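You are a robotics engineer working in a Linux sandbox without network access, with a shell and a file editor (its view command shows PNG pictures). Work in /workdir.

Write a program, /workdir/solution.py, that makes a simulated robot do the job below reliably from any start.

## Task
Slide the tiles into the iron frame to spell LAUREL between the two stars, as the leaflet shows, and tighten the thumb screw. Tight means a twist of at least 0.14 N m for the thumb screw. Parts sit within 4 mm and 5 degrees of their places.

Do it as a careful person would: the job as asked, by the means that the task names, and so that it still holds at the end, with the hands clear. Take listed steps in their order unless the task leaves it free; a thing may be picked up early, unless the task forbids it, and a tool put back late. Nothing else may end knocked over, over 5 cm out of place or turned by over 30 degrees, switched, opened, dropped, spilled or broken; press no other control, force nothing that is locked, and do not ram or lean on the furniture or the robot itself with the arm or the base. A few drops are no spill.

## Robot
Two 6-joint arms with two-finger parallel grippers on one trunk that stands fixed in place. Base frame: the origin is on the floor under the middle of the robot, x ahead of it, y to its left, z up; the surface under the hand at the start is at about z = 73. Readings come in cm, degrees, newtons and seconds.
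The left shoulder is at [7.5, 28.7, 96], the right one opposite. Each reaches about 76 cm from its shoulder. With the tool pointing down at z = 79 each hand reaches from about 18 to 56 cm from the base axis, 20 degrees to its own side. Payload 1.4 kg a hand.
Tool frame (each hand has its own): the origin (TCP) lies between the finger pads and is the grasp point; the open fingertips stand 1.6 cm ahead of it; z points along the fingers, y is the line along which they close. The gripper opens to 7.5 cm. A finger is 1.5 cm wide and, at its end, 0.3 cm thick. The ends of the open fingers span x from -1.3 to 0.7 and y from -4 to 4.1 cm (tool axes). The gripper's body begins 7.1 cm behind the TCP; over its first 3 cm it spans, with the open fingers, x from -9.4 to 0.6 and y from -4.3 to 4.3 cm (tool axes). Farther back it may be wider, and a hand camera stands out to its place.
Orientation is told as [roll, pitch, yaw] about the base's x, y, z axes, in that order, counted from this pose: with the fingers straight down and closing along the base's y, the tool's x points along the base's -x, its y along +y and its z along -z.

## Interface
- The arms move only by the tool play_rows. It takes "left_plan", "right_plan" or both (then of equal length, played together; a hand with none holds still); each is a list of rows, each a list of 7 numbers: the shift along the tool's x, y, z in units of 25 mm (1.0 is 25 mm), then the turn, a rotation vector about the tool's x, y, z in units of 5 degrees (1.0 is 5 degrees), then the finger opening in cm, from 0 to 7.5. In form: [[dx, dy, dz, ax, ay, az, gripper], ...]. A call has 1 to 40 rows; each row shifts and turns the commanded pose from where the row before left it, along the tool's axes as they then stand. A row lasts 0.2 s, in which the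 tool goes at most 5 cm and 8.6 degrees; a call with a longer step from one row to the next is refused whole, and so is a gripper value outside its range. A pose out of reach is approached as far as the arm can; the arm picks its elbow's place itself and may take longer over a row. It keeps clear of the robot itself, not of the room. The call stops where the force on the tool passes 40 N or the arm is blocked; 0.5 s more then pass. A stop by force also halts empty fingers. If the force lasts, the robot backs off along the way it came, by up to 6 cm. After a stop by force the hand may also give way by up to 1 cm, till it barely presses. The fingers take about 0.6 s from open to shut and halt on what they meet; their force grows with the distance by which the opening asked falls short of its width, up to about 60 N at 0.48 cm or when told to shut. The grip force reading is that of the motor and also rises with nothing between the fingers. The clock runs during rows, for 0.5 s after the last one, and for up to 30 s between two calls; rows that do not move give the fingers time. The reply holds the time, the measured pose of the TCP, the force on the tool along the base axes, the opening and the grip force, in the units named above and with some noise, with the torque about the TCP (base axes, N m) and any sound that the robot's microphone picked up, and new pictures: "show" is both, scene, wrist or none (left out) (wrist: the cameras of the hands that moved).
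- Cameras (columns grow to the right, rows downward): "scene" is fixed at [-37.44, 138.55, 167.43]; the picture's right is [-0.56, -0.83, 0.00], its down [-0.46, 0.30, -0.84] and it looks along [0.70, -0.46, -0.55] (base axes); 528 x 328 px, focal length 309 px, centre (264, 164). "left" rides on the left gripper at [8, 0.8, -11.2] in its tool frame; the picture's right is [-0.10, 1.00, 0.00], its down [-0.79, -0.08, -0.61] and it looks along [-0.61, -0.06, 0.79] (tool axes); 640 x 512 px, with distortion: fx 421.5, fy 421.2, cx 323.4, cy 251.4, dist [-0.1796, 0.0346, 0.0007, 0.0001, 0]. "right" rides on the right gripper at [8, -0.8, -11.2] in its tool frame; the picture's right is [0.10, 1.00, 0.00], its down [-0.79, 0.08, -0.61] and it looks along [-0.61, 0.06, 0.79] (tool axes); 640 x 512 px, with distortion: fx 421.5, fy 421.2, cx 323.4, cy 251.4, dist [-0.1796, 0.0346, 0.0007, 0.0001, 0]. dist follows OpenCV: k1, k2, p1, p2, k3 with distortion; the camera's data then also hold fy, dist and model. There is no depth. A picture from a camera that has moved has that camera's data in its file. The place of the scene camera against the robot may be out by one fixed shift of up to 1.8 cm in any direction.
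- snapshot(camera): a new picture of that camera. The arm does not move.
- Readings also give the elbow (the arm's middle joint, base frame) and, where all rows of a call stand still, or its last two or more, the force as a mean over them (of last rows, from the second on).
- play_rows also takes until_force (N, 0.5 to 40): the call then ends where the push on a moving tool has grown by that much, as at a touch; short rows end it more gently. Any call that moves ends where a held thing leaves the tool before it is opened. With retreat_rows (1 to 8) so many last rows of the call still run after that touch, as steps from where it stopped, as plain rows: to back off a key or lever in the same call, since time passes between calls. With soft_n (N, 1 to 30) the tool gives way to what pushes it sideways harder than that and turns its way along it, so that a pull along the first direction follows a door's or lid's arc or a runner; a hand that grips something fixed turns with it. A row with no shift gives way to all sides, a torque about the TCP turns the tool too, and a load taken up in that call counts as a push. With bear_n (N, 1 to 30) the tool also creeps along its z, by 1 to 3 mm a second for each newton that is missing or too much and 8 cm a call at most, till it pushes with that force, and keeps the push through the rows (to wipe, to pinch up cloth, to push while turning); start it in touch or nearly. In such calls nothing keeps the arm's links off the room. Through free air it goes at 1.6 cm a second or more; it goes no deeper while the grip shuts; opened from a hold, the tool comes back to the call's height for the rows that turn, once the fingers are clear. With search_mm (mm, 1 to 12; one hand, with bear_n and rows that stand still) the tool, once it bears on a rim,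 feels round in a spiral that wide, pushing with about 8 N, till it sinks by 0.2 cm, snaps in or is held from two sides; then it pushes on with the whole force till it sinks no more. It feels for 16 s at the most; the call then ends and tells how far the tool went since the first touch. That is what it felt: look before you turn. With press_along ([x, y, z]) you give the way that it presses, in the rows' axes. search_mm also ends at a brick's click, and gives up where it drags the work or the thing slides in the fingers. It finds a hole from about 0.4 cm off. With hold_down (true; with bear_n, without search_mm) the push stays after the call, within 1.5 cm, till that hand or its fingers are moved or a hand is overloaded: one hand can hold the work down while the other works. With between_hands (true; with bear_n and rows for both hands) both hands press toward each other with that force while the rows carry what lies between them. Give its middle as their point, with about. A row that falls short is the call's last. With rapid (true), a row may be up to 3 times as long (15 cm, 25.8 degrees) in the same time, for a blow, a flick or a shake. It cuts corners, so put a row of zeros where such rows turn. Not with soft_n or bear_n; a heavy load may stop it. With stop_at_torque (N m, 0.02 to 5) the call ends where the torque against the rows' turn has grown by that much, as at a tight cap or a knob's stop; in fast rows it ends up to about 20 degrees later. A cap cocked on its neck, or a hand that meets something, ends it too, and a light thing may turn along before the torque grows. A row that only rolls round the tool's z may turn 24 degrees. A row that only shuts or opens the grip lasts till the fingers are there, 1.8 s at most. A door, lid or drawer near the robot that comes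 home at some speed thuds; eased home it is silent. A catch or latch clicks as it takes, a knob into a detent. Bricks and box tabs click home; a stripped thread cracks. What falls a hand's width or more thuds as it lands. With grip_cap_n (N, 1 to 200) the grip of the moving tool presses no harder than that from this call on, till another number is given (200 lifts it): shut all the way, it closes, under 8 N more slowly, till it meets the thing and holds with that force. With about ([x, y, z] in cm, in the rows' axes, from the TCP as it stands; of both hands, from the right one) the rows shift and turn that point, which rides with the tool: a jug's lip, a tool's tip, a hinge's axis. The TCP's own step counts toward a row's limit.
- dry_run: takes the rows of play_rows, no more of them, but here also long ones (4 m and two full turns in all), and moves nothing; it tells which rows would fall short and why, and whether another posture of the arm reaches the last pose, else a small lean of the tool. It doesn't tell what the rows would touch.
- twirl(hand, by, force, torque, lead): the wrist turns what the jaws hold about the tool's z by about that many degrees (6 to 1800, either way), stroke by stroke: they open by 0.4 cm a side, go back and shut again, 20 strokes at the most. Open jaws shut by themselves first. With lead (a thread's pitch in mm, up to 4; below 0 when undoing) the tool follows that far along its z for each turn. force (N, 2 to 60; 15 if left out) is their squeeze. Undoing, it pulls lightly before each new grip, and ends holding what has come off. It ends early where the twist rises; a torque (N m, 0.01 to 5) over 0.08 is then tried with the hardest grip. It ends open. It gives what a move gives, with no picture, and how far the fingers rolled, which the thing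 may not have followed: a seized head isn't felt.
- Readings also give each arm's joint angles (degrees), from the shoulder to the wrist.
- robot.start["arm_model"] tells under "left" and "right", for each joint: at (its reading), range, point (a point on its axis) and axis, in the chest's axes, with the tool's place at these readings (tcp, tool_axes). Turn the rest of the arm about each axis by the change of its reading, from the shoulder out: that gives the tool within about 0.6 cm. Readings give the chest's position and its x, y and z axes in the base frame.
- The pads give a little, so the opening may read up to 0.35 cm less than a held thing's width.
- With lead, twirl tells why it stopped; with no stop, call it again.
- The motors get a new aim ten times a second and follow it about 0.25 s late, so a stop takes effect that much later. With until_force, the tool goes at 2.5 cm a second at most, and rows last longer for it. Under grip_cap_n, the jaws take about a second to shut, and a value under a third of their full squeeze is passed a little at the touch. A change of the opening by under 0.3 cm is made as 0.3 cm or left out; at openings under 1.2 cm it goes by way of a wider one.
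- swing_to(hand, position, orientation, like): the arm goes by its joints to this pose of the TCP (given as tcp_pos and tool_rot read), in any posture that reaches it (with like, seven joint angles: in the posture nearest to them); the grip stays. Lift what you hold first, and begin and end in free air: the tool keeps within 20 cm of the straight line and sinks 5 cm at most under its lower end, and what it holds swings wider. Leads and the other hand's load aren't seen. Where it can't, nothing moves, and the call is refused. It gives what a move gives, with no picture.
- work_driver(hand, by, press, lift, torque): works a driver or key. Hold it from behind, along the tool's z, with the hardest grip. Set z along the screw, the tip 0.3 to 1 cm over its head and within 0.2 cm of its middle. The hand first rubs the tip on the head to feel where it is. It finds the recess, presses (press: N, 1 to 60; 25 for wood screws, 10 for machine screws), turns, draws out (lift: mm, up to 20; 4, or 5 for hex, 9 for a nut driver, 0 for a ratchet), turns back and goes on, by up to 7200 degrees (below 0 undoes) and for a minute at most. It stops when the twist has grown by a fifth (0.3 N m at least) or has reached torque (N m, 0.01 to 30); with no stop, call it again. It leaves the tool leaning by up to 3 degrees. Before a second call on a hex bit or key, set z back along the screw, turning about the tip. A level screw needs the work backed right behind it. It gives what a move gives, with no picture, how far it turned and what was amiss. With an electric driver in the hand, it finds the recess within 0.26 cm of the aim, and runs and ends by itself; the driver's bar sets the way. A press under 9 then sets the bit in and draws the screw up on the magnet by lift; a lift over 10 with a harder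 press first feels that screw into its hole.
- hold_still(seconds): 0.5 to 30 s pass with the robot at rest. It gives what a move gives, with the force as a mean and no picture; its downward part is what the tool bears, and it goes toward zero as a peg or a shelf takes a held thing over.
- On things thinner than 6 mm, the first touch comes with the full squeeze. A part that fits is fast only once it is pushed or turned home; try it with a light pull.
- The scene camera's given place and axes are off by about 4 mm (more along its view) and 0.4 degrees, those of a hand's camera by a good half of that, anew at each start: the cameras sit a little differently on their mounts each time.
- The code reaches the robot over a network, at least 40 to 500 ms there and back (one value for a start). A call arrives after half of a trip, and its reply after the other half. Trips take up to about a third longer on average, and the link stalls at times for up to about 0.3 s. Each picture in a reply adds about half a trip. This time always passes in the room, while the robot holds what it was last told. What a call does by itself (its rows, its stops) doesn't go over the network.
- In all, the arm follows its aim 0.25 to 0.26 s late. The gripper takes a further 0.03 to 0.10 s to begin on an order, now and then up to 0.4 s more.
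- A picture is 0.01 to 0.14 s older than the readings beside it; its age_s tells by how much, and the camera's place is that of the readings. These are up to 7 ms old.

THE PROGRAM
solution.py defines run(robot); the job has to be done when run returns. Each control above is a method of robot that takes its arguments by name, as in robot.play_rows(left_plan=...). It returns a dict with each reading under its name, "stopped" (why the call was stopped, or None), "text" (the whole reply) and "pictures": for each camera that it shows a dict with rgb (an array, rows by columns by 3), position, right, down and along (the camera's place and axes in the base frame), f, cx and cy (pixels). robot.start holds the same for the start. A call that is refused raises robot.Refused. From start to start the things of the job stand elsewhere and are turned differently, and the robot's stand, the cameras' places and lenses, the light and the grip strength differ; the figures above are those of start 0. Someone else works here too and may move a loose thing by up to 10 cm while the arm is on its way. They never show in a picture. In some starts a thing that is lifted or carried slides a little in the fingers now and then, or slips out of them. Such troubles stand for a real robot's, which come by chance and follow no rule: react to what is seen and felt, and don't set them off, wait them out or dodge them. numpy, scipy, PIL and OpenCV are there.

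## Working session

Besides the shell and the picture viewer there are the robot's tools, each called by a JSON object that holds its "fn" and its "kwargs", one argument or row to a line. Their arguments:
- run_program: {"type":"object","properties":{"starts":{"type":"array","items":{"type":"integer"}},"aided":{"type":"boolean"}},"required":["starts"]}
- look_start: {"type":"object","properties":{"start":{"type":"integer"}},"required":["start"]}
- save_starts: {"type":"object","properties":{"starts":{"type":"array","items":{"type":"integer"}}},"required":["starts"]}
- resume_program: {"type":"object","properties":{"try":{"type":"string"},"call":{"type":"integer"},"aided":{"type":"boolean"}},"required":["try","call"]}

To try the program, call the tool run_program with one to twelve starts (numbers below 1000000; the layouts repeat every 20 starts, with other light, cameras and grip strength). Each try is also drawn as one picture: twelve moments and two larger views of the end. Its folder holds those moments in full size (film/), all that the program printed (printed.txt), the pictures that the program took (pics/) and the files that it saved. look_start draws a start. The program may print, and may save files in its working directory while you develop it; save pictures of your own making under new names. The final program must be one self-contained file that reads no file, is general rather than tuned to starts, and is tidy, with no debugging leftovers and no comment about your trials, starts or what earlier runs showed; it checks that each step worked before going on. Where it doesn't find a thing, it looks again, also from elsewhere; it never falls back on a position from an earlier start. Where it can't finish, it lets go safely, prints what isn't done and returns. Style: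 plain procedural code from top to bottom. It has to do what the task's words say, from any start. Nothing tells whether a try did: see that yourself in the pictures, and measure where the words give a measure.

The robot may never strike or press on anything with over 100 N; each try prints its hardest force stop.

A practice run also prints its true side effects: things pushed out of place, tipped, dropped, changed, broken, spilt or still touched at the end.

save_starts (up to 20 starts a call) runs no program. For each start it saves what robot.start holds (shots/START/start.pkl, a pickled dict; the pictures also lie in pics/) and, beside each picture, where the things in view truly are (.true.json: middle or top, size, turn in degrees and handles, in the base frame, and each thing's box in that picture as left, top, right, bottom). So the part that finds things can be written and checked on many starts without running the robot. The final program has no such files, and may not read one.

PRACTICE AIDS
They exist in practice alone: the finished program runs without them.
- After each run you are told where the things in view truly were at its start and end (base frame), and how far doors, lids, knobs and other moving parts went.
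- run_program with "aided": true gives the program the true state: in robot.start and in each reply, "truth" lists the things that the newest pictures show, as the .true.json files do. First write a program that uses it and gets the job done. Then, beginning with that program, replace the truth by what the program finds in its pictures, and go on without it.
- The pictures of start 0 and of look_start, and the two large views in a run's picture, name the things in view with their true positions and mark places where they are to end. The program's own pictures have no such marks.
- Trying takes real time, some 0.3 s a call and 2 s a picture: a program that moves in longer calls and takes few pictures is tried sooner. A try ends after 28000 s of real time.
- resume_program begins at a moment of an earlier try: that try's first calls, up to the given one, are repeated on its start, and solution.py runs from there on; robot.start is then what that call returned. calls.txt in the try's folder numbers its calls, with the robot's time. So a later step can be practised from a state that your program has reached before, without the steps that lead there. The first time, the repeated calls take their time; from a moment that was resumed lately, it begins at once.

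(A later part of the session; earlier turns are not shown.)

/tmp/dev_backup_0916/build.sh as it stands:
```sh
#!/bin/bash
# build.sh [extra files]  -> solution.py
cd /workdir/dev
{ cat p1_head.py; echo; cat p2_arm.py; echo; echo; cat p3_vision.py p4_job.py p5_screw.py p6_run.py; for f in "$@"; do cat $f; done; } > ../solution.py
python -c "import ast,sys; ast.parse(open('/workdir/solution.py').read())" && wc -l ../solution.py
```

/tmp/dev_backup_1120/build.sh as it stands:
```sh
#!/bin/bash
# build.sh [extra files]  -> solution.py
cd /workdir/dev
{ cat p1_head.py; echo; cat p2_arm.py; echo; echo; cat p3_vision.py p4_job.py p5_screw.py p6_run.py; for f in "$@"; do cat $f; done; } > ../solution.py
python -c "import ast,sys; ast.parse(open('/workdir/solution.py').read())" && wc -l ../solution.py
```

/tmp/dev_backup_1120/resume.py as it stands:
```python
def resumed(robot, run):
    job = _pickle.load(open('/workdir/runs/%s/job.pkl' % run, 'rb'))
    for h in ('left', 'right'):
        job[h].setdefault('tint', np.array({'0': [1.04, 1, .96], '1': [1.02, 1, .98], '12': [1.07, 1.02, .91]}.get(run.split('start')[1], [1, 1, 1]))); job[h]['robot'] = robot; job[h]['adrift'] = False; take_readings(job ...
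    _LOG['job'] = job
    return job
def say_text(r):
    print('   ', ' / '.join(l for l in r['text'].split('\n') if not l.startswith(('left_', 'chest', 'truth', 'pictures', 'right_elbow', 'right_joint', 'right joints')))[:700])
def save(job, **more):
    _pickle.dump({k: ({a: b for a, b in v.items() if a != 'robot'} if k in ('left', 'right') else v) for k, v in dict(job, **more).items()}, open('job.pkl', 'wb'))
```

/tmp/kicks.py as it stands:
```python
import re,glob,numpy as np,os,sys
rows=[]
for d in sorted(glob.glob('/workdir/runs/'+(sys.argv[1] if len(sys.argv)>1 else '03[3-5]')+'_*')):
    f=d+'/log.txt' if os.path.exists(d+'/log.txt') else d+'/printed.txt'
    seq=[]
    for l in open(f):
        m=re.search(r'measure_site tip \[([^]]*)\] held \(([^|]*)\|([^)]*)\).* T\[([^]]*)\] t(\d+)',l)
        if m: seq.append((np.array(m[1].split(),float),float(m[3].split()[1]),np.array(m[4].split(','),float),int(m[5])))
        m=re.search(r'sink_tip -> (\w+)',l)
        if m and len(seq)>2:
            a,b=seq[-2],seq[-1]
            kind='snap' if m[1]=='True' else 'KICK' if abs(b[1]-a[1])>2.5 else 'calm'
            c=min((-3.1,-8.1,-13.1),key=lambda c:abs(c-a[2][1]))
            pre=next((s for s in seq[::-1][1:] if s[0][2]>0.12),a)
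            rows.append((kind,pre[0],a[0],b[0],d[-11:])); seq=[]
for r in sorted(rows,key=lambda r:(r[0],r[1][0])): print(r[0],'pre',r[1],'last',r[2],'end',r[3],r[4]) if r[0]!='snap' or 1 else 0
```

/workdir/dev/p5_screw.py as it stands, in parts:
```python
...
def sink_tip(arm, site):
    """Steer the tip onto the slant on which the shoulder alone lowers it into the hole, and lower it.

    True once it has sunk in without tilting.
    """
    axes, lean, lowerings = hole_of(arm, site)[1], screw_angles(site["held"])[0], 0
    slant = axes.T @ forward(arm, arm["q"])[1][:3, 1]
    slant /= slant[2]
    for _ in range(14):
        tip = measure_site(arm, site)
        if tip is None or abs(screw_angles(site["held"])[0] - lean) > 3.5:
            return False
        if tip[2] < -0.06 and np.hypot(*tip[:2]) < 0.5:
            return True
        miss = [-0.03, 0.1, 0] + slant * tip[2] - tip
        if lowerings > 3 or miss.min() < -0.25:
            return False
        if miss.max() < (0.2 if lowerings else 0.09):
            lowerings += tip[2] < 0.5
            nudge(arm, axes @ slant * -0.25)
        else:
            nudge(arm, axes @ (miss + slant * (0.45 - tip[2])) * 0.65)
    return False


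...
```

```bash
cd /workdir && for d in runs/04[0-3]_*; do echo $d $(grep -o "sink_tip -> [A-Za-z]*" $d/log.txt | awk '{print substr($3,1,1)}' | tr -d '\n'); done; sed -i "s#03\[3-9\]_\*#'+(sys.argv[1] if len(sys.argv)>1 else '03[3-5]')+'_*#" /tmp/kicks.py; python /tmp/kicks.py '04[0-3]'
```

```text
runs/040_start43 FFTFFFFFFF
runs/041_start61 TFFFFFTFFF
runs/042_start65 TFTTFFFFFT
runs/043_start67 TFFTTTFTFF
KICK pre [-0.03  0.04  0.23] last [-0.03  0.04  0.23] end [ 0.15 -0.02  0.17] 040_start43
KICK pre [0.19 0.04 0.28] last [0.19 0.04 0.28] end [-0.1  -0.02  0.06] 043_start67
calm pre [-0.    0.22  0.19] last [-0.    0.22  0.19] end [0.02 0.23 0.21] 042_start65
calm pre [0.03 0.09 0.15] last [0.03 0.09 0.15] end [0.02 0.08 0.16] 043_start67
calm pre [0.05 0.15 0.18] last [0.05 0.15 0.18] end [0.08 0.15 0.18] 041_start61
calm pre [0.06 0.17 0.18] last [0.06 0.17 0.18] end [0.04 0.17 0.19] 041_start61
calm pre [0.07 0.12 0.2 ] last [0.07 0.12 0.2 ] end [0.23 0.15 0.18] 040_start43
calm pre [0.07 0.17 0.2 ] last [0.07 0.17 0.2 ] end [0.09 0.17 0.2 ] 041_start61
calm pre [0.12 0.28 0.48] last [0.12 0.28 0.48] end [0.11 0.37 0.33] 040_start43
calm pre [0.12 0.09 0.17] last [0.12 0.09 0.17] end [0.16 0.09 0.17] 043_start67
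calm pre [0.13 0.2  0.18] last [0.13 0.2  0.18] end [0.17 0.21 0.17] 041_start61
calm pre [0.13 0.2  0.2 ] last [0.13 0.2  0.2 ] end [0.19 0.22 0.19] 043_start67
calm pre [0.14 0.15 0.18] last [0.14 0.15 0.18] end [0.18 0.16 0.17] 041_start61
calm pre [0.15 0.21 0.18] last [0.15 0.21 0.18] end [0.43 0.22 0.2 ] 040_start43
calm pre [0.15 0.17 0.31] last [0.15 0.17 0.31] end [0.32 0.2  0.15] 040_start43
calm pre [0.16 0.18 0.18] last [0.16 0.18 0.18] end [0.15 0.19 0.18] 041_start61
calm pre [0.16 0.19 0.22] last [0.16 0.19 0.22] end [0.3  0.18 0.19] 042_start65
calm pre [0.18 0.15 0.2 ] last [0.18 0.15 0.2 ] end [0.32 0.15 0.19] 041_start61
calm pre [0.19 0.23 0.19] last [0.19 0.23 0.19] end [0.35 0.23 0.14] 042_start65
calm pre [0.2  0.21 0.18] last [0.2  0.21 0.18] end [0.21 0.2  0.18] 041_start61
calm pre [0.2  0.06 0.14] last [0.2  0.06 0.14] end [0.19 0.06 0.15] 043_start67
calm pre [0.21 0.24 0.33] last [0.21 0.24 0.33] end [0.31 0.3  0.17] 042_start65
calm pre [0.22 0.09 0.19] last [0.22 0.09 0.19] end [0.25 0.08 0.18] 040_start43
calm pre [0.24 0.21 0.17] last [0.24 0.21 0.17] end [0.28 0.22 0.16] 042_start65
calm pre [0.25 0.14 0.19] last [0.25 0.14 0.19] end [0.27 0.16 0.19] 040_start43
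calm pre [0.26 0.21 0.2 ] last [0.26 0.21 0.2 ] end [0.38 0.24 0.17] 040_start43
calm pre [0.31 0.05 0.55] last [0.31 0.05 0.55] end [0.37 0.1  0.26] 042_start65
calm pre [0.32 0.21 0.27] last [0.32 0.21 0.27] end [0.33 0.23 0.22] 040_start43
snap pre [-0.3   0.11  0.13] last [-0.3   0.11  0.13] end [ 0.19  0.18 -0.16] 043_start67
snap pre [-0.09  0.08  0.18] last [-0.15  0.03  0.02] end [-0.06  0.02 -0.09] 043_start67
snap pre [-0.05  0.16  0.16] last [-0.08  0.07  0.03] end [ 0.17  0.11 -0.19] 042_start65
snap pre [-0.05  0.05  0.14] last [-0.08 -0.04  0.12] end [-0.06 -0.02 -0.08] 043_start67
snap pre [ 0.03 -0.02  0.14] last [ 0.03 -0.02  0.14] end [ 0.07  0.01 -0.1 ] 042_start65
snap pre [0.07 0.06 0.29] last [-0.09  0.06  0.12] end [-0.02 -0.02 -0.09] 041_start61
snap pre [0.08 0.16 0.27] last [0.08 0.16 0.27] end [ 0.1   0.17 -0.1 ] 041_start61
snap pre [0.09 0.06 0.19] last [-0.    0.03  0.03] end [ 0.05  0.02 -0.14] 043_start67
snap pre [0.1  0.16 0.43] last [0.05 0.01 0.03] end [ 0.17  0.   -0.1 ] 040_start43
snap pre [0.1  0.13 0.16] last [0.03 0.01 0.01] end [ 0.03  0.03 -0.09] 042_start65
snap pre [0.11 0.17 0.21] last [0.11 0.17 0.21] end [ 0.09  0.   -0.1 ] 042_start65
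snap pre [0.14 0.1  0.37] last [-0.17 -0.07  0.12] end [-0.01 -0.04 -0.09] 043_start67
```

```bash
cd /workdir && python /tmp/kicks.py '03[3-5]'; sed -n '/^def sink_tip/,/^def twist_reading/p' runs/035_start60/solution.py
```

```text
KICK pre [-0.38  0.08  0.21] last [-0.38  0.08  0.21] end [0.65 0.05 0.41] 035_start43
KICK pre [-0.34  0.03  0.16] last [-0.34  0.03  0.16] end [ 0.05  0.   -0.02] 035_start65
KICK pre [-0.25 -0.05  0.28] last [-0.25 -0.05  0.28] end [ 0.17 -0.04  0.22] 034_start56
KICK pre [-0.19 -0.04  0.19] last [-0.19 -0.04  0.19] end [ 0.53 -0.09  0.14] 035_start67
KICK pre [-0.14  0.06  0.19] last [-0.14  0.06  0.19] end [0.06 0.12 0.02] 035_start61
KICK pre [-0.12 -0.03  0.47] last [-0.28 -0.02  0.11] end [0.16 0.16 0.1 ] 034_start52
KICK pre [-0.1   0.03  0.33] last [-0.1   0.03  0.33] end [ 0.35 -0.03  0.16] /033_start1
KICK pre [-0.1  -0.02  0.25] last [-0.1  -0.02  0.25] end [ 0.61 -0.06  0.3 ] 035_start65
KICK pre [-0.1   0.07  0.27] last [-0.1   0.07  0.27] end [ 0.62 -0.03  0.25] 035_start67
KICK pre [-0.02  0.01  0.41] last [-0.02  0.01  0.41] end [ 0.58 -0.03  0.23] 034_start56
calm pre [-0.71 -0.11  0.47] last [-0.71 -0.11  0.47] end [ 0.21 -0.07  0.47] 034_start56
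calm pre [-0.52  0.08  0.23] last [-0.52  0.08  0.23] end [0.18 0.12 0.57] 035_start43
calm pre [-0.45  0.03  0.23] last [-0.45  0.03  0.23] end [0.12 0.04 0.46] 035_start74
calm pre [-0.37  0.11  0.16] last [-0.26  0.13  0.12] end [-0.27  0.11  0.15] 035_start60
calm pre [-0.37 -0.08  0.26] last [-0.37 -0.08  0.26] end [0.22 0.11 0.44] 035_start61
calm pre [-0.3  -0.06  0.38] last [-0.3  -0.06  0.38] end [ 0.13 -0.01  0.51] 035_start43
calm pre [-0.27  0.11  0.26] last [-0.27  0.11  0.26] end [0.21 0.22 0.34] /033_start1
calm pre [-0.05  0.05  0.36] last [-0.05  0.05  0.36] end [ 0.28 -0.03  0.18] 034_start43
calm pre [0.24 0.11 0.21] last [0.24 0.11 0.21] end [0.38 0.13 0.18] 035_start70
calm pre [0.48 0.09 0.23] last [0.48 0.09 0.23] end [0.39 0.07 0.26] /033_start1
calm pre [0.52 0.11 0.18] last [0.52 0.11 0.18] end [0.48 0.09 0.22] /033_start1
snap pre [-0.4   0.09  0.15] last [-0.28  0.1   0.11] end [ 0.14 -0.11 -0.08] 035_start70
snap pre [-0.34 -0.04  0.19] last [-0.2  -0.    0.03] end [-0.1  -0.01 -0.11] 035_start43
snap pre [-0.29  0.09  0.13] last [-0.29  0.09  0.13] end [ 0.14  0.09 -0.07] 035_start74
snap pre [-0.24  0.01  0.15] last [-0.24  0.01  0.15] end [ 0.34 -0.03 -0.19] 035_start61
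snap pre [-0.23 -0.01  0.14] last [-0.23 -0.01  0.14] end [ 0.18  0.12 -0.15] 035_start62
snap pre [-0.21  0.05  0.16] last [-0.08 -0.03 -0.06] end [ 0.11 -0.02 -0.11] 034_start41
snap pre [-0.21  0.12  0.26] last [-0.21  0.12  0.26] end [ 0.11  0.13 -0.11] 034_start48
snap pre [-0.19  0.08  0.14] last [-0.19  0.08  0.14] end [ 0.05  0.01 -0.11] /033_start1
snap pre [-0.11  0.04  0.32] last [-0.26  0.02  0.11] end [ 0.12  0.04 -0.13] /033_start1
snap pre [-0.1   0.02  0.36] last [0.14 0.05 0.03] end [ 0.11  0.04 -0.08] 034_start56
snap pre [-0.1   0.04  0.24] last [-0.1   0.04  0.24] end [-0.1  -0.01 -0.06] 035_start65
snap pre [-0.1  -0.01  0.31] last [-0.1  -0.01  0.31] end [-0.03  0.03 -0.08] 035_start66
snap pre [-0.09  0.12  0.16] last [-0.09  0.12  0.16] end [ 0.11  0.04 -0.11] 034_start58
snap pre [-0.07  0.12  0.49] last [-0.07  0.12  0.49] end [ 0.24 -0.02 -0.15] 035_start67
snap pre [-0.07  0.04  0.14] last [-0.07  0.04  0.14] end [-0.1  -0.02 -0.06] 035_start69
snap pre [-0.05  0.02  0.16] last [-0.05  0.02  0.16] end [ 0.15  0.02 -0.17] 034_start44
snap pre [-0.03  0.12  0.27] last [-0.04  0.11  0.11] end [ 0.08 -0.01 -0.11] 035_start75
snap pre [-0.01 -0.    0.44] last [ 0.04 -0.01  0.11] end [ 0.07  0.03 -0.11] /033_start1
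snap pre [0.02 0.18 0.25] last [ 0.01  0.03 -0.  ] end [ 0.04  0.04 -0.1 ] 034_start53
snap pre [0.03 0.15 0.26] last [0.06 0.03 0.03] end [ 0.22  0.08 -0.14] /033_start1
snap pre [0.04 0.12 0.38] last [ 0.12 -0.02  0.09] end [ 0.04 -0.01 -0.11] 034_start52
snap pre [0.07 0.15 0.34] last [-0.09  0.16  0.12] end [ 0.13  0.19 -0.14] 035_start60
snap pre [ 0.13 -0.02  0.19] last [-0.02  0.15 -0.01] end [ 0.18  0.13 -0.15] 034_start43
def sink_tip(arm, site):
    """Steer the tip over the middle of the hole and lower it. True once it has sunk in without tilting."""
    lean, lowerings = screw_angles(site["held"])[0], 0
    for _ in range(14):
        tip = measure_site(arm, site)
        if tip is None or abs(screw_angles(site["held"])[0] - lean) > 3.5:
            return False
        if tip[2] < -0.06 and np.hypot(*tip[:2]) < 0.5:
            return True
        miss = [-0.07, 0.04, 0.35] - tip
        if lowerings > 3 or miss[:2].min() < (-0.33 if lowerings else -0.18):
            return False
        if lowerings or (miss[:2].max() < 0.08 and miss[2] > -0.15):
            lowerings += 1
            nudge(arm, -0.25 * UP)
        else:
            nudge(arm, hole_of(arm, site)[1] @ miss * 0.65)
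    return False


def start_screw(job, arm, held):
    """Set the held screw into its hole and turn it until the thread has taken. True if that went well."""
    last = home_of(len(SIGN) - 1)
    site = dict(held=held, star=chain(job["frame"], at(0, last, TILE_THICKNESS)),
                hole=at(*HOLE - [0, last, TILE_THICKNESS]))
    aloft, hover = (-1.1, -1.4, 1.9), (-0.5, -0.7, 1.1)
    if not travel(arm, over_hole(arm, site, aloft), CARRY, pace=2.0):
        return False
    for _ in range(8):
        if measure_site(arm, site) is None or not fit_to_set(site["held"]):
            return False
        move(arm, over_hole(arm, site, aloft), over_hole(arm, site, hover), pace=0.6)
        if sink_tip(arm, site):
            down = (FLIP @ arm["pose"][1].T @ -UP).tolist()
            spin(arm, chain(arm["pose"], site["held"])[0], 90, step=4, bear_n=4, press_along=down)
            reset_aim(arm)
            job["screw"] = at(*chain(arm["pose"], site["held"])[0])
            return abs(arm["width"] - SCREW_WIDTH) < 0.3
        if not move(arm, shifted(arm["pose"], 1.2 * UP), over_hole(arm, site, aloft), pace=0.6, touching=True):
            return False
    return False


def twist_reading(arm):
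```

```bash
cd /workdir && sed -i 's/miss = \[-0.03, 0.1, 0\] + slant/miss = [-0.12, 0.01, 0] + slant/' dev/p5_screw.py && grep -n "slant \* tip" dev/p5_screw.py && dev/build.sh tail.py resume.py /tmp/x.py
```

```text
160:        miss = [-0.12, 0.01, 0] + slant * tip[2] - tip
1516 ../solution.py
```

{"fn": "resume_program", "kwargs": {
  "try": "035_start43",
  "call": 282,
  "aided": true
}}

```text
start 43: the program ran to its end; ended at 695 s after 188 calls; force stops 0; side effects: sign screw is still touched; picture: runs/044_start43/film.png
truly, at the start (base frame, cm): star tile middle [56.1, 27.5, 75.6], turned -88.0 degrees; letter l tile middle [45.4, -15.5, 75.6], turned -93.0 degrees; letter a tile middle [56.1, -22.5, 75.6], turned -89.0 degrees; letter u tile middle [45.4, 34.5, 75.6], turned 88.0 degrees; letter r tile middle [56.1, -15.5, 75.6], turned -92.0 degrees; letter e tile middle [45.4, -22.5, 75.6], turned -87.0 degrees; letter l tile middle [56.1, 34.5, 75.6], turned 91.0 degrees; star tile middle [45.4, 27.5, 75.6], turned -91.0 degrees; thumb screw middle [64.4, -19.0, 76.1], turned -90.0 degrees; iron frame middle [46.9, 6.0, 75.3], turned -90.0 degrees; tile work board middle [55.4, 6.0, 74.2], turned -90.0 degrees
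truly, at the end (base frame, cm): star tile middle [46.8, 18.9, 75.5], turned -90.0 degrees; letter l tile middle [46.8, 15.4, 75.5], turned -90.0 degrees; letter a tile middle [46.9, 11.9, 75.5], turned -90.0 degrees; letter u tile middle [46.9, 8.4, 75.5], turned -90.0 degrees; letter r tile middle [46.9, 4.9, 75.5], turned -90.0 degrees; letter e tile middle [46.9, 1.4, 75.5], turned -90.0 degrees; letter l tile middle [46.9, -2.1, 75.5], turned -90.0 degrees; star tile middle [46.9, -5.7, 75.5], turned -90.0 degrees; thumb screw middle [46.7, -9.7, 78.0], turned -73.0 degrees; iron frame middle [46.9, 6.0, 75.3], turned -90.0 degrees; tile work board middle [55.4, 6.0, 74.2], turned -90.0 degrees; house sign leaflet middle [83.6, -27.7, 86.3], turned -92.0 degrees
```

{"fn": "resume_program", "kwargs": {
  "try": "035_start61",
  "call": 283,
  "aided": true
}}

```text
start 61: the program ran to its end; ended at 647 s after 182 calls; force stops 0; side effects: sign screw is still touched; picture: runs/045_start61/film.png
truly, at the start (base frame, cm): star tile middle [56.1, 32.5, 75.6], turned -88.0 degrees; letter l tile middle [45.4, -10.5, 75.6], turned -93.0 degrees; letter a tile middle [56.1, -17.5, 75.6], turned -89.0 degrees; letter u tile middle [45.4, 39.5, 75.6], turned 88.0 degrees; letter r tile middle [56.1, -10.5, 75.6], turned -92.0 degrees; letter e tile middle [45.4, -17.5, 75.6], turned -87.0 degrees; letter l tile middle [56.1, 39.5, 75.6], turned 91.0 degrees; star tile middle [45.4, 32.5, 75.6], turned -91.0 degrees; iron frame middle [46.9, 11.0, 75.3], turned -90.0 degrees; tile work board middle [55.4, 11.0, 74.2], turned -90.0 degrees
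truly, at the end (base frame, cm): star tile middle [46.8, -0.6, 75.5], turned -90.0 degrees; letter l tile middle [46.9, 20.4, 75.5], turned -90.0 degrees; letter a tile middle [46.9, 16.9, 75.5], turned -90.0 degrees; letter u tile middle [46.8, 13.4, 75.5], turned -90.0 degrees; letter r tile middle [46.8, 9.9, 75.5], turned -90.0 degrees; letter e tile middle [46.8, 6.4, 75.5], turned -90.0 degrees; letter l tile middle [46.9, 2.9, 75.5], turned -90.0 degrees; star tile middle [46.8, 23.9, 75.5], turned -90.0 degrees; thumb screw middle [46.8, -4.6, 78.1], turned -65.0 degrees; iron frame middle [46.8, 11.0, 75.3], turned -90.0 degrees; tile work board middle [55.4, 11.0, 74.2], turned -90.0 degrees; house sign leaflet middle [83.4, -27.5, 86.3], turned -90.0 degrees
```

{"fn": "resume_program", "kwargs": {
  "try": "035_start65",
  "call": 275,
  "aided": true
}}

```text
start 65: the program ran to its end; ended at 808 s after 190 calls; force stops 0; side effects: sign screw is still touched; picture: runs/046_start65/film.png
truly, at the start (base frame, cm): star tile middle [56.1, 27.5, 75.6], turned -88.0 degrees; letter l tile middle [45.4, -15.5, 75.6], turned -93.0 degrees; letter a tile middle [56.1, -22.5, 75.6], turned -89.0 degrees; letter u tile middle [45.4, 34.5, 75.6], turned 88.0 degrees; letter r tile middle [56.1, -15.5, 75.6], turned -92.0 degrees; letter e tile middle [45.4, -22.5, 75.6], turned -87.0 degrees; letter l tile middle [56.1, 34.5, 75.6], turned 91.0 degrees; star tile middle [45.4, 27.5, 75.6], turned -91.0 degrees; thumb screw middle [64.4, -19.0, 76.1], turned -90.0 degrees; iron frame middle [46.9, 6.0, 75.3], turned -90.0 degrees; tile work board middle [55.4, 6.0, 74.2], turned -90.0 degrees
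truly, at the end (base frame, cm): star tile middle [46.9, 19.0, 75.5], turned -90.0 degrees; letter l tile middle [46.9, 15.5, 75.5], turned -90.0 degrees; letter a tile middle [46.8, 12.0, 75.5], turned -90.0 degrees; letter u tile middle [46.8, 8.5, 75.5], turned -90.0 degrees; letter r tile middle [46.8, 5.0, 75.5], turned -90.0 degrees; letter e tile middle [46.8, 1.5, 75.5], turned -90.0 degrees; letter l tile middle [46.8, -2.0, 75.5], turned -90.0 degrees; star tile middle [46.8, -5.5, 75.5], turned -90.0 degrees; thumb screw middle [46.1, -9.6, 78.3], turned -69.0 degrees; iron frame middle [46.8, 6.0, 75.3], turned -90.0 degrees; tile work board middle [55.3, 6.0, 74.2], turned -90.0 degrees; house sign leaflet middle [83.4, -30.9, 86.3], turned -90.0 degrees
```

{"fn": "resume_program", "kwargs": {
  "try": "035_start67",
  "call": 335,
  "aided": true
}}

```text
start 67: the program ran to its end; ended at 962 s after 186 calls; force stops 0; side effects: sign screw is still touched; picture: runs/047_start67/film.png
truly, at the start (base frame, cm): star tile middle [56.1, 32.5, 75.6], turned -88.0 degrees; letter l tile middle [45.4, -10.5, 75.6], turned -93.0 degrees; letter a tile middle [56.1, -17.5, 75.6], turned -89.0 degrees; letter u tile middle [45.4, 39.5, 75.6], turned 88.0 degrees; letter r tile middle [56.1, -10.5, 75.6], turned -92.0 degrees; letter e tile middle [45.4, -17.5, 75.6], turned -87.0 degrees; letter l tile middle [56.1, 39.5, 75.6], turned 91.0 degrees; star tile middle [45.4, 32.5, 75.6], turned -91.0 degrees; thumb screw middle [64.4, -14.0, 76.1], turned -90.0 degrees; iron frame middle [46.9, 11.0, 75.3], turned -90.0 degrees; tile work board middle [55.4, 11.0, 74.2], turned -90.0 degrees
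truly, at the end (base frame, cm): star tile middle [46.8, -0.6, 75.5], turned -90.0 degrees; letter l tile middle [46.9, 20.4, 75.5], turned -90.0 degrees; letter a tile middle [46.9, 16.9, 75.5], turned -90.0 degrees; letter u tile middle [46.9, 13.4, 75.5], turned -90.0 degrees; letter r tile middle [46.9, 9.9, 75.5], turned -90.0 degrees; letter e tile middle [46.8, 6.4, 75.5], turned -90.0 degrees; letter l tile middle [46.8, 2.9, 75.5], turned -90.0 degrees; star tile middle [47.0, 23.9, 75.5], turned -90.0 degrees; thumb screw middle [46.8, -4.7, 77.9], turned -66.0 degrees; iron frame middle [46.9, 11.0, 75.3], turned -90.0 degrees; tile work board middle [55.4, 11.0, 74.2], turned -90.0 degrees; house sign leaflet middle [83.1, -27.4, 86.3], turned -89.0 degrees
```

```bash
cd /workdir && for d in runs/04[4-7]_*; do echo $d $(grep -o "sink_tip -> [A-Za-z]*" $d/log.txt | awk '{print substr($3,1,1)}' | tr -d '\n'); done; python /tmp/kicks.py '04[4-7]'
```

```text
runs/044_start43 TTTFFTTTTF
runs/045_start61 TTTTTFFFFF
runs/046_start65 TFTFFFFFFF
runs/047_start67 TTFTTFTFTF
KICK pre [-0.16 -0.07  0.25] last [-0.16 -0.07  0.25] end [ 0.12 -0.01  0.16] 045_start61
KICK pre [-0.16  0.05  0.16] last [-0.24 -0.06  0.11] end [-0.03 -0.15 -0.02] 045_start61
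KICK pre [-0.16  0.07  0.22] last [-0.27 -0.03  0.07] end [-0.29 -0.   -0.02] 046_start65
KICK pre [-0.06  0.    0.26] last [-0.06  0.    0.26] end [0.48 0.02 0.21] 047_start67
KICK pre [-0.05  0.01  0.14] last [-0.18  0.01  0.1 ] end [ 0.24 -0.1   0.14] 046_start65
KICK pre [-0.05 -0.06  0.41] last [-0.05 -0.06  0.41] end [0.18 0.05 0.18] 046_start65
KICK pre [-0.03 -0.06  0.32] last [-0.27 -0.05  0.11] end [0.6  0.08 0.41] 044_start43
KICK pre [-0.02 -0.01  0.5 ] last [-0.02 -0.01  0.5 ] end [0.35 0.04 0.22] 045_start61
KICK pre [-0.01  0.    0.55] last [-0.01  0.    0.55] end [0.67 0.04 0.1 ] 046_start65
KICK pre [ 0.02 -0.    0.36] last [ 0.02 -0.    0.36] end [-0.29 -0.01  0.17] 046_start65
KICK pre [0.15 0.05 0.31] last [0.15 0.05 0.31] end [ 0.11 -0.13 -0.04] 045_start61
calm pre [-0.25  0.07  0.15] last [-0.25  0.07  0.15] end [-0.23  0.06  0.1 ] 044_start43
calm pre [-0.1   0.03  0.17] last [-0.27  0.05  0.08] end [-0.23  0.05  0.08] 046_start65
calm pre [-0.09 -0.04  0.33] last [-0.17 -0.07  0.06] end [-0.15 -0.08  0.06] 047_start67
calm pre [-0.07  0.09  0.22] last [-0.07  0.09  0.22] end [-0.11  0.09  0.24] 045_start61
calm pre [-0.05  0.23  0.36] last [-0.05  0.23  0.36] end [-0.19  0.27  0.28] 046_start65
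calm pre [0.05 0.08 0.2 ] last [0.05 0.08 0.2 ] end [0.05 0.08 0.2 ] 047_start67
calm pre [0.1  0.02 0.45] last [0.1  0.02 0.45] end [0.35 0.08 0.12] 046_start65
calm pre [0.16 0.14 0.16] last [0.16 0.14 0.16] end [0.19 0.15 0.14] 044_start43
calm pre [ 0.17 -0.09  0.47] last [ 0.17 -0.09  0.47] end [0.31 0.06 0.43] 047_start67
snap pre [-0.27 -0.02  0.13] last [-0.27 -0.02  0.13] end [ 0.14  0.02 -0.19] 044_start43
snap pre [-0.26  0.01  0.13] last [-0.26  0.01  0.13] end [-0.05 -0.01 -0.09] 044_start43
snap pre [-0.26 -0.01  0.13] last [-0.26 -0.01  0.13] end [-0.1  -0.03 -0.12] 047_start67
snap pre [-0.22  0.1   0.21] last [-0.18  0.    0.11] end [ 0.02  0.03 -0.12] 044_start43
snap pre [-0.22  0.09  0.17] last [0.01 0.08 0.04] end [ 0.15  0.05 -0.13] 046_start65
snap pre [-0.17  0.04  0.18] last [-0.17  0.04  0.18] end [ 0.23  0.08 -0.16] 044_start43
snap pre [-0.16 -0.05  0.18] last [-0.19 -0.03  0.09] end [ 0.14  0.17 -0.12] 045_start61
snap pre [-0.14  0.04  0.19] last [-0.11 -0.05  0.05] end [-0.03 -0.   -0.11] 047_start67
snap pre [-0.04 -0.    0.19] last [-0.04 -0.    0.19] end [-0.04  0.01 -0.09] 044_start43
snap pre [-0.04 -0.04  0.2 ] last [-0.04 -0.04  0.2 ] end [-0.09 -0.03 -0.08] 047_start67
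snap pre [-0.    0.09  0.31] last [-0.    0.09  0.31] end [ 0.11  0.06 -0.13] 046_start65
snap pre [0.01 0.03 0.37] last [-0.08  0.03  0.01] end [ 0.05 -0.   -0.11] 044_start43
snap pre [0.06 0.05 0.35] last [-0.2  -0.05  0.06] end [-0.03 -0.06 -0.1 ] 047_start67
snap pre [0.09 0.04 0.21] last [0.09 0.04 0.21] end [ 0.05 -0.01 -0.11] 045_start61
snap pre [ 0.1  -0.01  0.3 ] last [-0.12  0.02  0.07] end [ 0.13  0.02 -0.15] 045_start61
snap pre [0.1  0.02 0.38] last [-0.21  0.    0.11] end [-0.04 -0.03 -0.08] 047_start67
snap pre [ 0.12 -0.03  0.32] last [-0.09 -0.03  0.11] end [-0.05  0.   -0.09] 047_start67
snap pre [ 0.13 -0.06  0.25] last [ 0.13 -0.06  0.25] end [ 0.05 -0.07 -0.13] 045_start61
snap pre [ 0.17 -0.02  0.21] last [-0.05  0.01  0.03] end [ 0.07 -0.   -0.12] 045_start61
snap pre [ 0.19 -0.05  0.24] last [-0.13  0.06  0.1 ] end [ 0.08  0.03 -0.12] 044_start43
```

```bash
cd /workdir && sed -i 's/miss = \[-0.12, 0.01, 0\] + slant/miss = [-0.07, 0.05, 0] + slant/' dev/p5_screw.py && grep -n "slant \* tip" dev/p5_screw.py && dev/build.sh tail.py && rm -rf /tmp/dev_backup_1530 && cp -r dev /tmp/dev_backup_1530 && grep -c "def experiment" solution.py
```

```text
160:        miss = [-0.07, 0.05, 0] + slant * tip[2] - tip
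1485 ../solution.py
0
```

{"fn": "run_program", "kwargs": {
  "starts": [71,80,83,87,88,92,93,95,96,97,98,99],
  "aided": true
}}

```text
start 71: the program ran to its end; ended at 798 s after 385 calls; force stops 0; side effects: none; picture: runs/048_start71/film.png
truly, at the start (base frame, cm): letter l tile middle [45.4, -15.5, 75.6], turned -93.0 degrees; letter a tile middle [56.1, -22.5, 75.6], turned -89.0 degrees; letter u tile middle [45.4, 34.5, 75.6], turned 88.0 degrees; letter r tile middle [56.1, -15.5, 75.6], turned -92.0 degrees; letter e tile middle [45.4, -22.5, 75.6], turned -87.0 degrees; letter l tile middle [56.1, 34.5, 75.6], turned 91.0 degrees; star tile middle [45.4, 27.5, 75.6], turned -91.0 degrees; thumb screw middle [64.4, -19.0, 76.1], turned -90.0 degrees; iron frame middle [46.9, 6.0, 75.3], turned -90.0 degrees; tile work board middle [55.4, 6.0, 74.2], turned -90.0 degrees
truly, at the end (base frame, cm): star tile middle [47.0, 18.9, 75.5], turned -90.0 degrees; letter l tile middle [47.0, 15.4, 75.5], turned -91.0 degrees; letter a tile middle [46.9, 11.9, 75.5], turned -91.0 degrees; letter u tile middle [46.9, 8.4, 75.5], turned -91.0 degrees; letter r tile middle [46.9, 4.9, 75.5], turned -91.0 degrees; letter e tile middle [46.9, 1.4, 75.5], turned -91.0 degrees; letter l tile middle [46.9, -2.1, 75.5], turned -91.0 degrees; star tile middle [46.8, -5.7, 75.5], turned -91.0 degrees; thumb screw middle [46.8, -8.1, 75.8], turned -72.0 degrees; iron frame middle [46.9, 6.0, 75.3], turned -90.0 degrees; tile work board middle [55.4, 6.0, 74.2], turned -90.0 degrees
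Done: the tiles are in the frame and the thumb screw is tight.

start 80: the program ran to its end; ended at 732 s after 391 calls; force stops 0; side effects: none; picture: runs/048_start80/film.png
truly, at the start (base frame, cm): star tile middle [56.1, 27.5, 75.6], turned -88.0 degrees; letter l tile middle [45.4, -15.5, 75.6], turned -93.0 degrees; letter a tile middle [56.1, -22.5, 75.6], turned -89.0 degrees; letter u tile middle [45.4, 34.5, 75.6], turned 88.0 degrees; letter r tile middle [56.1, -15.5, 75.6], turned -92.0 degrees; letter e tile middle [45.4, -22.5, 75.6], turned -87.0 degrees; letter l tile middle [56.1, 34.5, 75.6], turned 91.0 degrees; star tile middle [45.4, 27.5, 75.6], turned -91.0 degrees; thumb screw middle [64.4, -19.0, 76.1], turned -90.0 degrees
truly, at the end (base frame, cm): star tile middle [46.9, 19.0, 75.5], turned -90.0 degrees; letter l tile middle [47.0, 15.5, 75.5], turned -90.0 degrees; letter a tile middle [46.9, 12.0, 75.5], turned -90.0 degrees; letter u tile middle [46.9, 8.5, 75.5], turned -90.0 degrees; letter r tile middle [46.9, 5.0, 75.5], turned -90.0 degrees; letter e tile middle [46.9, 1.5, 75.5], turned -90.0 degrees; letter l tile middle [46.9, -2.0, 75.5], turned -90.0 degrees; star tile middle [46.8, -5.5, 75.5], turned -90.0 degrees; iron frame middle [46.9, 6.0, 75.3], turned -90.0 degrees; tile work board middle [55.4, 6.0, 74.2], turned -90.0 degrees
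Done: the tiles are in the frame and the thumb screw is tight.

start 83: the program ran to its end; ended at 774 s after 367 calls; force stops 0; side effects: none; picture: runs/048_start83/film.png
truly, at the start (base frame, cm): star tile middle [56.1, 27.5, 75.6], turned -88.0 degrees; letter l tile middle [45.4, -15.5, 75.6], turned -93.0 degrees; letter a tile middle [56.1, -22.5, 75.6], turned -89.0 degrees; letter u tile middle [45.4, 34.5, 75.6], turned 88.0 degrees; letter r tile middle [56.1, -15.5, 75.6], turned -92.0 degrees; letter e tile middle [45.4, -22.5, 75.6], turned -87.0 degrees; letter l tile middle [56.1, 34.5, 75.6], turned 91.0 degrees; star tile middle [45.4, 27.5, 75.6], turned -91.0 degrees
truly, at the end (base frame, cm): star tile middle [46.9, 19.0, 75.5], turned -90.0 degrees; letter l tile middle [47.0, 15.5, 75.5], turned -90.0 degrees; letter a tile middle [47.0, 12.0, 75.5], turned -90.0 degrees; letter u tile middle [47.0, 8.5, 75.5], turned -90.0 degrees; letter r tile middle [46.9, 5.0, 75.5], turned -90.0 degrees; letter e tile middle [46.9, 1.5, 75.5], turned -90.0 degrees; letter l tile middle [46.9, -2.0, 75.5], turned -90.0 degrees; star tile middle [46.9, -5.5, 75.5], turned -90.0 degrees; thumb screw middle [46.9, -8.1, 75.8], turned -71.0 degrees; iron frame middle [46.9, 6.0, 75.3], turned -90.0 degrees; tile work board middle [55.4, 6.0, 74.2], turned -90.0 degrees
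Done: the tiles are in the frame and the thumb screw is tight.

start 87: the program ran to its end; ended at 756 s after 381 calls; force stops 0; side effects: none; picture: runs/048_start87/film.png
truly, at the start (base frame, cm): star tile middle [56.1, 32.5, 75.6], turned -88.0 degrees; letter l tile middle [45.4, -10.5, 75.6], turned -93.0 degrees; letter a tile middle [56.1, -17.5, 75.6], turned -89.0 degrees; letter u tile middle [45.4, 39.5, 75.6], turned 88.0 degrees; letter r tile middle [56.1, -10.5, 75.6], turned -92.0 degrees; letter e tile middle [45.4, -17.5, 75.6], turned -87.0 degrees; letter l tile middle [56.1, 39.5, 75.6], turned 91.0 degrees; star tile middle [45.4, 32.5, 75.6], turned -91.0 degrees; thumb screw middle [64.4, -14.0, 76.1], turned -90.0 degrees
truly, at the end (base frame, cm): star tile middle [46.8, -0.5, 75.5], turned -90.0 degrees; letter l tile middle [46.9, 20.5, 75.5], turned -90.0 degrees; letter a tile middle [46.9, 17.0, 75.5], turned -90.0 degrees; letter u tile middle [46.9, 13.5, 75.5], turned -90.0 degrees; letter r tile middle [46.8, 10.0, 75.5], turned -90.0 degrees; letter e tile middle [46.8, 6.5, 75.5], turned -90.0 degrees; letter l tile middle [46.8, 3.0, 75.5], turned -90.0 degrees; star tile middle [46.9, 24.0, 75.5], turned -90.0 degrees; thumb screw middle [46.9, -3.1, 75.8], turned -71.0 degrees; iron frame middle [46.9, 11.0, 75.3], turned -90.0 degrees; tile work board middle [55.4, 11.0, 74.2], turned -90.0 degrees
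Done: the tiles are in the frame and the thumb screw is tight.

start 88: the program ran to its end; ended at 798 s after 413 calls; force stops 0; side effects: none; picture: runs/048_start88/film.png
truly, at the start (base frame, cm): star tile middle [56.1, 32.5, 75.6], turned -88.0 degrees; letter l tile middle [45.4, -10.5, 75.6], turned -93.0 degrees; letter a tile middle [56.1, -17.5, 75.6], turned -89.0 degrees; letter u tile middle [45.4, 39.5, 75.6], turned 88.0 degrees; letter r tile middle [56.1, -10.5, 75.6], turned -92.0 degrees; letter e tile middle [45.4, -17.5, 75.6], turned -87.0 degrees; letter l tile middle [56.1, 39.5, 75.6], turned 91.0 degrees; star tile middle [45.4, 32.5, 75.6], turned -91.0 degrees; iron frame middle [46.9, 11.0, 75.3], turned -90.0 degrees; tile work board middle [55.4, 11.0, 74.2], turned -90.0 degrees
truly, at the end (base frame, cm): star tile middle [46.8, -0.5, 75.5], turned -90.0 degrees; letter l tile middle [46.9, 20.5, 75.5], turned -90.0 degrees; letter a tile middle [46.8, 17.0, 75.5], turned -90.0 degrees; letter u tile middle [46.9, 13.5, 75.5], turned -90.0 degrees; letter r tile middle [46.8, 10.0, 75.5], turned -90.0 degrees; letter e tile middle [46.8, 6.5, 75.5], turned -90.0 degrees; letter l tile middle [46.8, 3.0, 75.5], turned -90.0 degrees; star tile middle [46.9, 24.0, 75.5], turned -90.0 degrees; thumb screw middle [46.8, -3.0, 75.8], turned -66.0 degrees; iron frame middle [46.9, 11.1, 75.3], turned -90.0 degrees; tile work board middle [55.4, 11.0, 74.2], turned -90.0 degrees
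Done: the tiles are in the frame and the thumb screw is tight.

start 92: the program ran to its end; ended at 735 s after 398 calls; force stops 0; side effects: none; picture: runs/048_start92/film.png
truly, at the start (base frame, cm): star tile middle [56.1, 22.5, 75.6], turned -88.0 degrees; letter l tile middle [45.4, -20.5, 75.6], turned -93.0 degrees; letter a tile middle [56.1, -27.5, 75.6], turned -89.0 degrees; letter u tile middle [45.4, 29.5, 75.6], turned 88.0 degrees; letter r tile middle [56.1, -20.5, 75.6], turned -92.0 degrees; letter e tile middle [45.4, -27.5, 75.6], turned -87.0 degrees; letter l tile middle [56.1, 29.5, 75.6], turned 91.0 degrees; star tile middle [45.4, 22.5, 75.6], turned -91.0 degrees; thumb screw middle [64.4, -24.0, 76.1], turned -90.0 degrees
truly, at the end (base frame, cm): star tile middle [47.0, 14.0, 75.5], turned -90.0 degrees; letter l tile middle [46.9, 10.5, 75.5], turned -90.0 degrees; letter a tile middle [47.0, 7.0, 75.5], turned -90.0 degrees; letter u tile middle [47.0, 3.5, 75.5], turned -90.0 degrees; letter r tile middle [46.9, 0.0, 75.5], turned -90.0 degrees; letter e tile middle [46.9, -3.5, 75.5], turned -90.0 degrees; letter l tile middle [46.9, -7.0, 75.5], turned -90.0 degrees; star tile middle [46.8, -10.5, 75.5], turned -90.0 degrees; thumb screw middle [46.9, -13.1, 75.8], turned -75.0 degrees; iron frame middle [46.9, 1.0, 75.3], turned -90.0 degrees; tile work board middle [55.4, 1.0, 74.2], turned -90.0 degrees
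Done: the tiles are in the frame and the thumb screw is tight.

start 93: the program ran to its end; ended at 749 s after 396 calls; force stops 0; side effects: none; picture: runs/048_start93/film.png
truly, at the start (base frame, cm): star tile middle [56.1, 32.5, 75.6], turned -88.0 degrees; letter l tile middle [45.4, -10.5, 75.6], turned -93.0 degrees; letter a tile middle [56.1, -17.5, 75.6], turned -89.0 degrees; letter u tile middle [45.4, 39.5, 75.6], turned 88.0 degrees; letter r tile middle [56.1, -10.5, 75.6], turned -92.0 degrees; letter e tile middle [45.4, -17.5, 75.6], turned -87.0 degrees; letter l tile middle [56.1, 39.5, 75.6], turned 91.0 degrees; star tile middle [45.4, 32.5, 75.6], turned -91.0 degrees; thumb screw middle [64.4, -14.0, 76.1], turned -90.0 degrees
truly, at the end (base frame, cm): star tile middle [46.8, -0.5, 75.5], turned -90.0 degrees; letter l tile middle [46.9, 20.5, 75.5], turned -90.0 degrees; letter a tile middle [46.9, 17.0, 75.5], turned -90.0 degrees; letter u tile middle [46.9, 13.5, 75.5], turned -90.0 degrees; letter r tile middle [46.9, 10.0, 75.5], turned -90.0 degrees; letter e tile middle [46.9, 6.5, 75.5], turned -90.0 degrees; letter l tile middle [46.9, 3.0, 75.5], turned -90.0 degrees; star tile middle [46.9, 24.0, 75.5], turned -90.0 degrees; thumb screw middle [46.9, -3.0, 75.8], turned -71.0 degrees; iron frame middle [46.9, 11.1, 75.3], turned -90.0 degrees; tile work board middle [55.4, 11.0, 74.2], turned -90.0 degrees
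Done: the tiles are in the frame and the thumb screw is tight.

start 95: the program ran to its end; ended at 694 s after 351 calls; force stops 0; side effects: none; picture: runs/048_start95/film.png
truly, at the start (base frame, cm): star tile middle [56.1, 22.5, 75.6], turned -88.0 degrees; letter l tile middle [45.4, -20.5, 75.6], turned -93.0 degrees; letter a tile middle [56.1, -27.5, 75.6], turned -89.0 degrees; letter u tile middle [45.4, 29.5, 75.6], turned 88.0 degrees; letter r tile middle [56.1, -20.5, 75.6], turned -92.0 degrees; letter e tile middle [45.4, -27.5, 75.6], turned -87.0 degrees; letter l tile middle [56.1, 29.5, 75.6], turned 91.0 degrees; star tile middle [45.4, 22.5, 75.6], turned -91.0 degrees; thumb screw middle [64.4, -24.0, 76.1], turned -90.0 degrees; iron frame middle [46.9, 1.0, 75.3], turned -90.0 degrees; tile work board middle [55.4, 1.0, 74.2], turned -90.0 degrees
truly, at the end (base frame, cm): star tile middle [46.9, 14.0, 75.5], turned -90.0 degrees; letter l tile middle [46.9, 10.5, 75.5], turned -90.0 degrees; letter a tile middle [47.0, 7.0, 75.5], turned -90.0 degrees; letter u tile middle [46.9, 3.5, 75.5], turned -90.0 degrees; letter r tile middle [46.9, 0.0, 75.5], turned -90.0 degrees; letter e tile middle [46.9, -3.5, 75.5], turned -90.0 degrees; letter l tile middle [46.8, -7.0, 75.5], turned -90.0 degrees; star tile middle [46.8, -10.6, 75.5], turned -90.0 degrees; thumb screw middle [46.9, -13.1, 75.8], turned -72.0 degrees; iron frame middle [46.9, 1.0, 75.3], turned -90.0 degrees; tile work board middle [55.4, 1.0, 74.2], turned -90.0 degrees
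Done: the tiles are in the frame and the thumb screw is tight.

start 96: the program ran to its end; ended at 697 s after 369 calls; force stops 0; side effects: none; picture: runs/048_start96/film.png
truly, at the start (base frame, cm): star tile middle [56.1, 32.5, 75.6], turned -88.0 degrees; letter l tile middle [45.4, -10.5, 75.6], turned -93.0 degrees; letter a tile middle [56.1, -17.5, 75.6], turned -89.0 degrees; letter u tile middle [45.4, 39.5, 75.6], turned 88.0 degrees; letter r tile middle [56.1, -10.5, 75.6], turned -92.0 degrees; letter e tile middle [45.4, -17.5, 75.6], turned -87.0 degrees; letter l tile middle [56.1, 39.5, 75.6], turned 91.0 degrees; star tile middle [45.4, 32.5, 75.6], turned -91.0 degrees; thumb screw middle [64.4, -14.0, 76.1], turned -90.0 degrees; iron frame middle [46.9, 11.0, 75.3], turned -90.0 degrees; tile work board middle [55.4, 11.0, 74.2], turned -90.0 degrees
truly, at the end (base frame, cm): star tile middle [46.9, -0.6, 75.5], turned -89.0 degrees; letter l tile middle [46.9, 20.5, 75.5], turned -90.0 degrees; letter a tile middle [46.9, 17.0, 75.5], turned -90.0 degrees; letter u tile middle [46.9, 13.5, 75.5], turned -90.0 degrees; letter r tile middle [46.8, 10.0, 75.5], turned -90.0 degrees; letter e tile middle [46.8, 6.5, 75.5], turned -90.0 degrees; letter l tile middle [46.9, 3.0, 75.5], turned -90.0 degrees; star tile middle [46.9, 24.0, 75.5], turned 90.0 degrees; thumb screw middle [46.9, -3.0, 75.8], turned -71.0 degrees; iron frame middle [46.9, 11.1, 75.3], turned -90.0 degrees; tile work board middle [55.4, 11.0, 74.2], turned -90.0 degrees
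Done: the tiles are in the frame and the thumb screw is tight.

start 97: the program ran to its end; ended at 696 s after 379 calls; force stops 0; side effects: none; picture: runs/048_start97/film.png
truly, at the start (base frame, cm): star tile middle [56.1, 27.5, 75.6], turned -88.0 degrees; letter l tile middle [45.4, -15.5, 75.6], turned -93.0 degrees; letter a tile middle [56.1, -22.5, 75.6], turned -89.0 degrees; letter u tile middle [45.4, 34.5, 75.6], turned 88.0 degrees; letter r tile middle [56.1, -15.5, 75.6], turned -92.0 degrees; letter e tile middle [45.4, -22.5, 75.6], turned -87.0 degrees; letter l tile middle [56.1, 34.5, 75.6], turned 91.0 degrees; star tile middle [45.4, 27.5, 75.6], turned -91.0 degrees
truly, at the end (base frame, cm): star tile middle [46.9, 19.0, 75.5], turned -90.0 degrees; letter l tile middle [46.9, 15.5, 75.5], turned -90.0 degrees; letter a tile middle [46.9, 12.0, 75.5], turned -90.0 degrees; letter u tile middle [46.9, 8.5, 75.5], turned -90.0 degrees; letter r tile middle [46.9, 5.0, 75.5], turned -90.0 degrees; letter e tile middle [46.9, 1.5, 75.5], turned -90.0 degrees; letter l tile middle [46.9, -2.0, 75.5], turned -90.0 degrees; star tile middle [46.8, -5.7, 75.5], turned -90.0 degrees; thumb screw middle [46.9, -8.1, 75.8], turned -72.0 degrees; iron frame middle [46.9, 6.0, 75.3], turned -90.0 degrees; tile work board middle [55.4, 6.0, 74.2], turned -90.0 degrees
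Done: the tiles are in the frame and the thumb screw is tight.

start 98: the program ran to its end; ended at 821 s after 410 calls; force stops 0; side effects: none; picture: runs/048_start98/film.png
truly, at the start (base frame, cm): star tile middle [56.1, 32.5, 75.6], turned -88.0 degrees; letter l tile middle [45.4, -10.5, 75.6], turned -93.0 degrees; letter a tile middle [56.1, -17.5, 75.6], turned -89.0 degrees; letter u tile middle [45.4, 39.5, 75.6], turned 88.0 degrees; letter r tile middle [56.1, -10.5, 75.6], turned -92.0 degrees; letter e tile middle [45.4, -17.5, 75.6], turned -87.0 degrees; letter l tile middle [56.1, 39.5, 75.6], turned 91.0 degrees; star tile middle [45.4, 32.5, 75.6], turned -91.0 degrees; thumb screw middle [64.4, -14.0, 76.1], turned -90.0 degrees
truly, at the end (base frame, cm): star tile middle [46.9, -0.5, 75.5], turned -90.0 degrees; letter l tile middle [46.9, 20.5, 75.5], turned -90.0 degrees; letter a tile middle [46.9, 17.0, 75.5], turned -90.0 degrees; letter u tile middle [46.9, 13.5, 75.5], turned -90.0 degrees; letter r tile middle [46.9, 10.0, 75.5], turned -90.0 degrees; letter e tile middle [46.9, 6.5, 75.5], turned -90.0 degrees; letter l tile middle [46.9, 3.0, 75.5], turned -90.0 degrees; star tile middle [46.9, 24.0, 75.5], turned -90.0 degrees; thumb screw middle [46.9, -3.0, 75.8], turned -70.0 degrees; iron frame middle [46.9, 11.1, 75.3], turned -90.0 degrees; tile work board middle [55.4, 11.0, 74.2], turned -90.0 degrees
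Done: the tiles are in the frame and the thumb screw is tight.

start 99: the program ran to its end; ended at 721 s after 395 calls; force stops 0; side effects: none; picture: runs/048_start99/film.png
truly, at the start (base frame, cm): star tile middle [56.1, 27.5, 75.6], turned -88.0 degrees; letter l tile middle [45.4, -15.5, 75.6], turned -93.0 degrees; letter a tile middle [56.1, -22.5, 75.6], turned -89.0 degrees; letter u tile middle [45.4, 34.5, 75.6], turned 88.0 degrees; letter r tile middle [56.1, -15.5, 75.6], turned -92.0 degrees; letter e tile middle [45.4, -22.5, 75.6], turned -87.0 degrees; letter l tile middle [56.1, 34.5, 75.6], turned 91.0 degrees; star tile middle [45.4, 27.5, 75.6], turned -91.0 degrees
truly, at the end (base frame, cm): star tile middle [46.9, 19.0, 75.5], turned -90.0 degrees; letter l tile middle [46.9, 15.5, 75.5], turned -90.0 degrees; letter a tile middle [46.9, 11.9, 75.5], turned -90.0 degrees; letter u tile middle [46.9, 8.4, 75.5], turned -90.0 degrees; letter r tile middle [46.9, 4.9, 75.5], turned -90.0 degrees; letter e tile middle [46.9, 1.4, 75.5], turned -90.0 degrees; letter l tile middle [46.9, -2.1, 75.5], turned -90.0 degrees; star tile middle [46.9, -5.6, 75.5], turned -90.0 degrees; thumb screw middle [46.9, -8.1, 75.8], turned -71.0 degrees; iron frame middle [46.9, 6.0, 75.3], turned -90.0 degrees; tile work board middle [55.4, 6.0, 74.2], turned -90.0 degrees
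Done: the tiles are in the frame and the thumb screw is tight.
```

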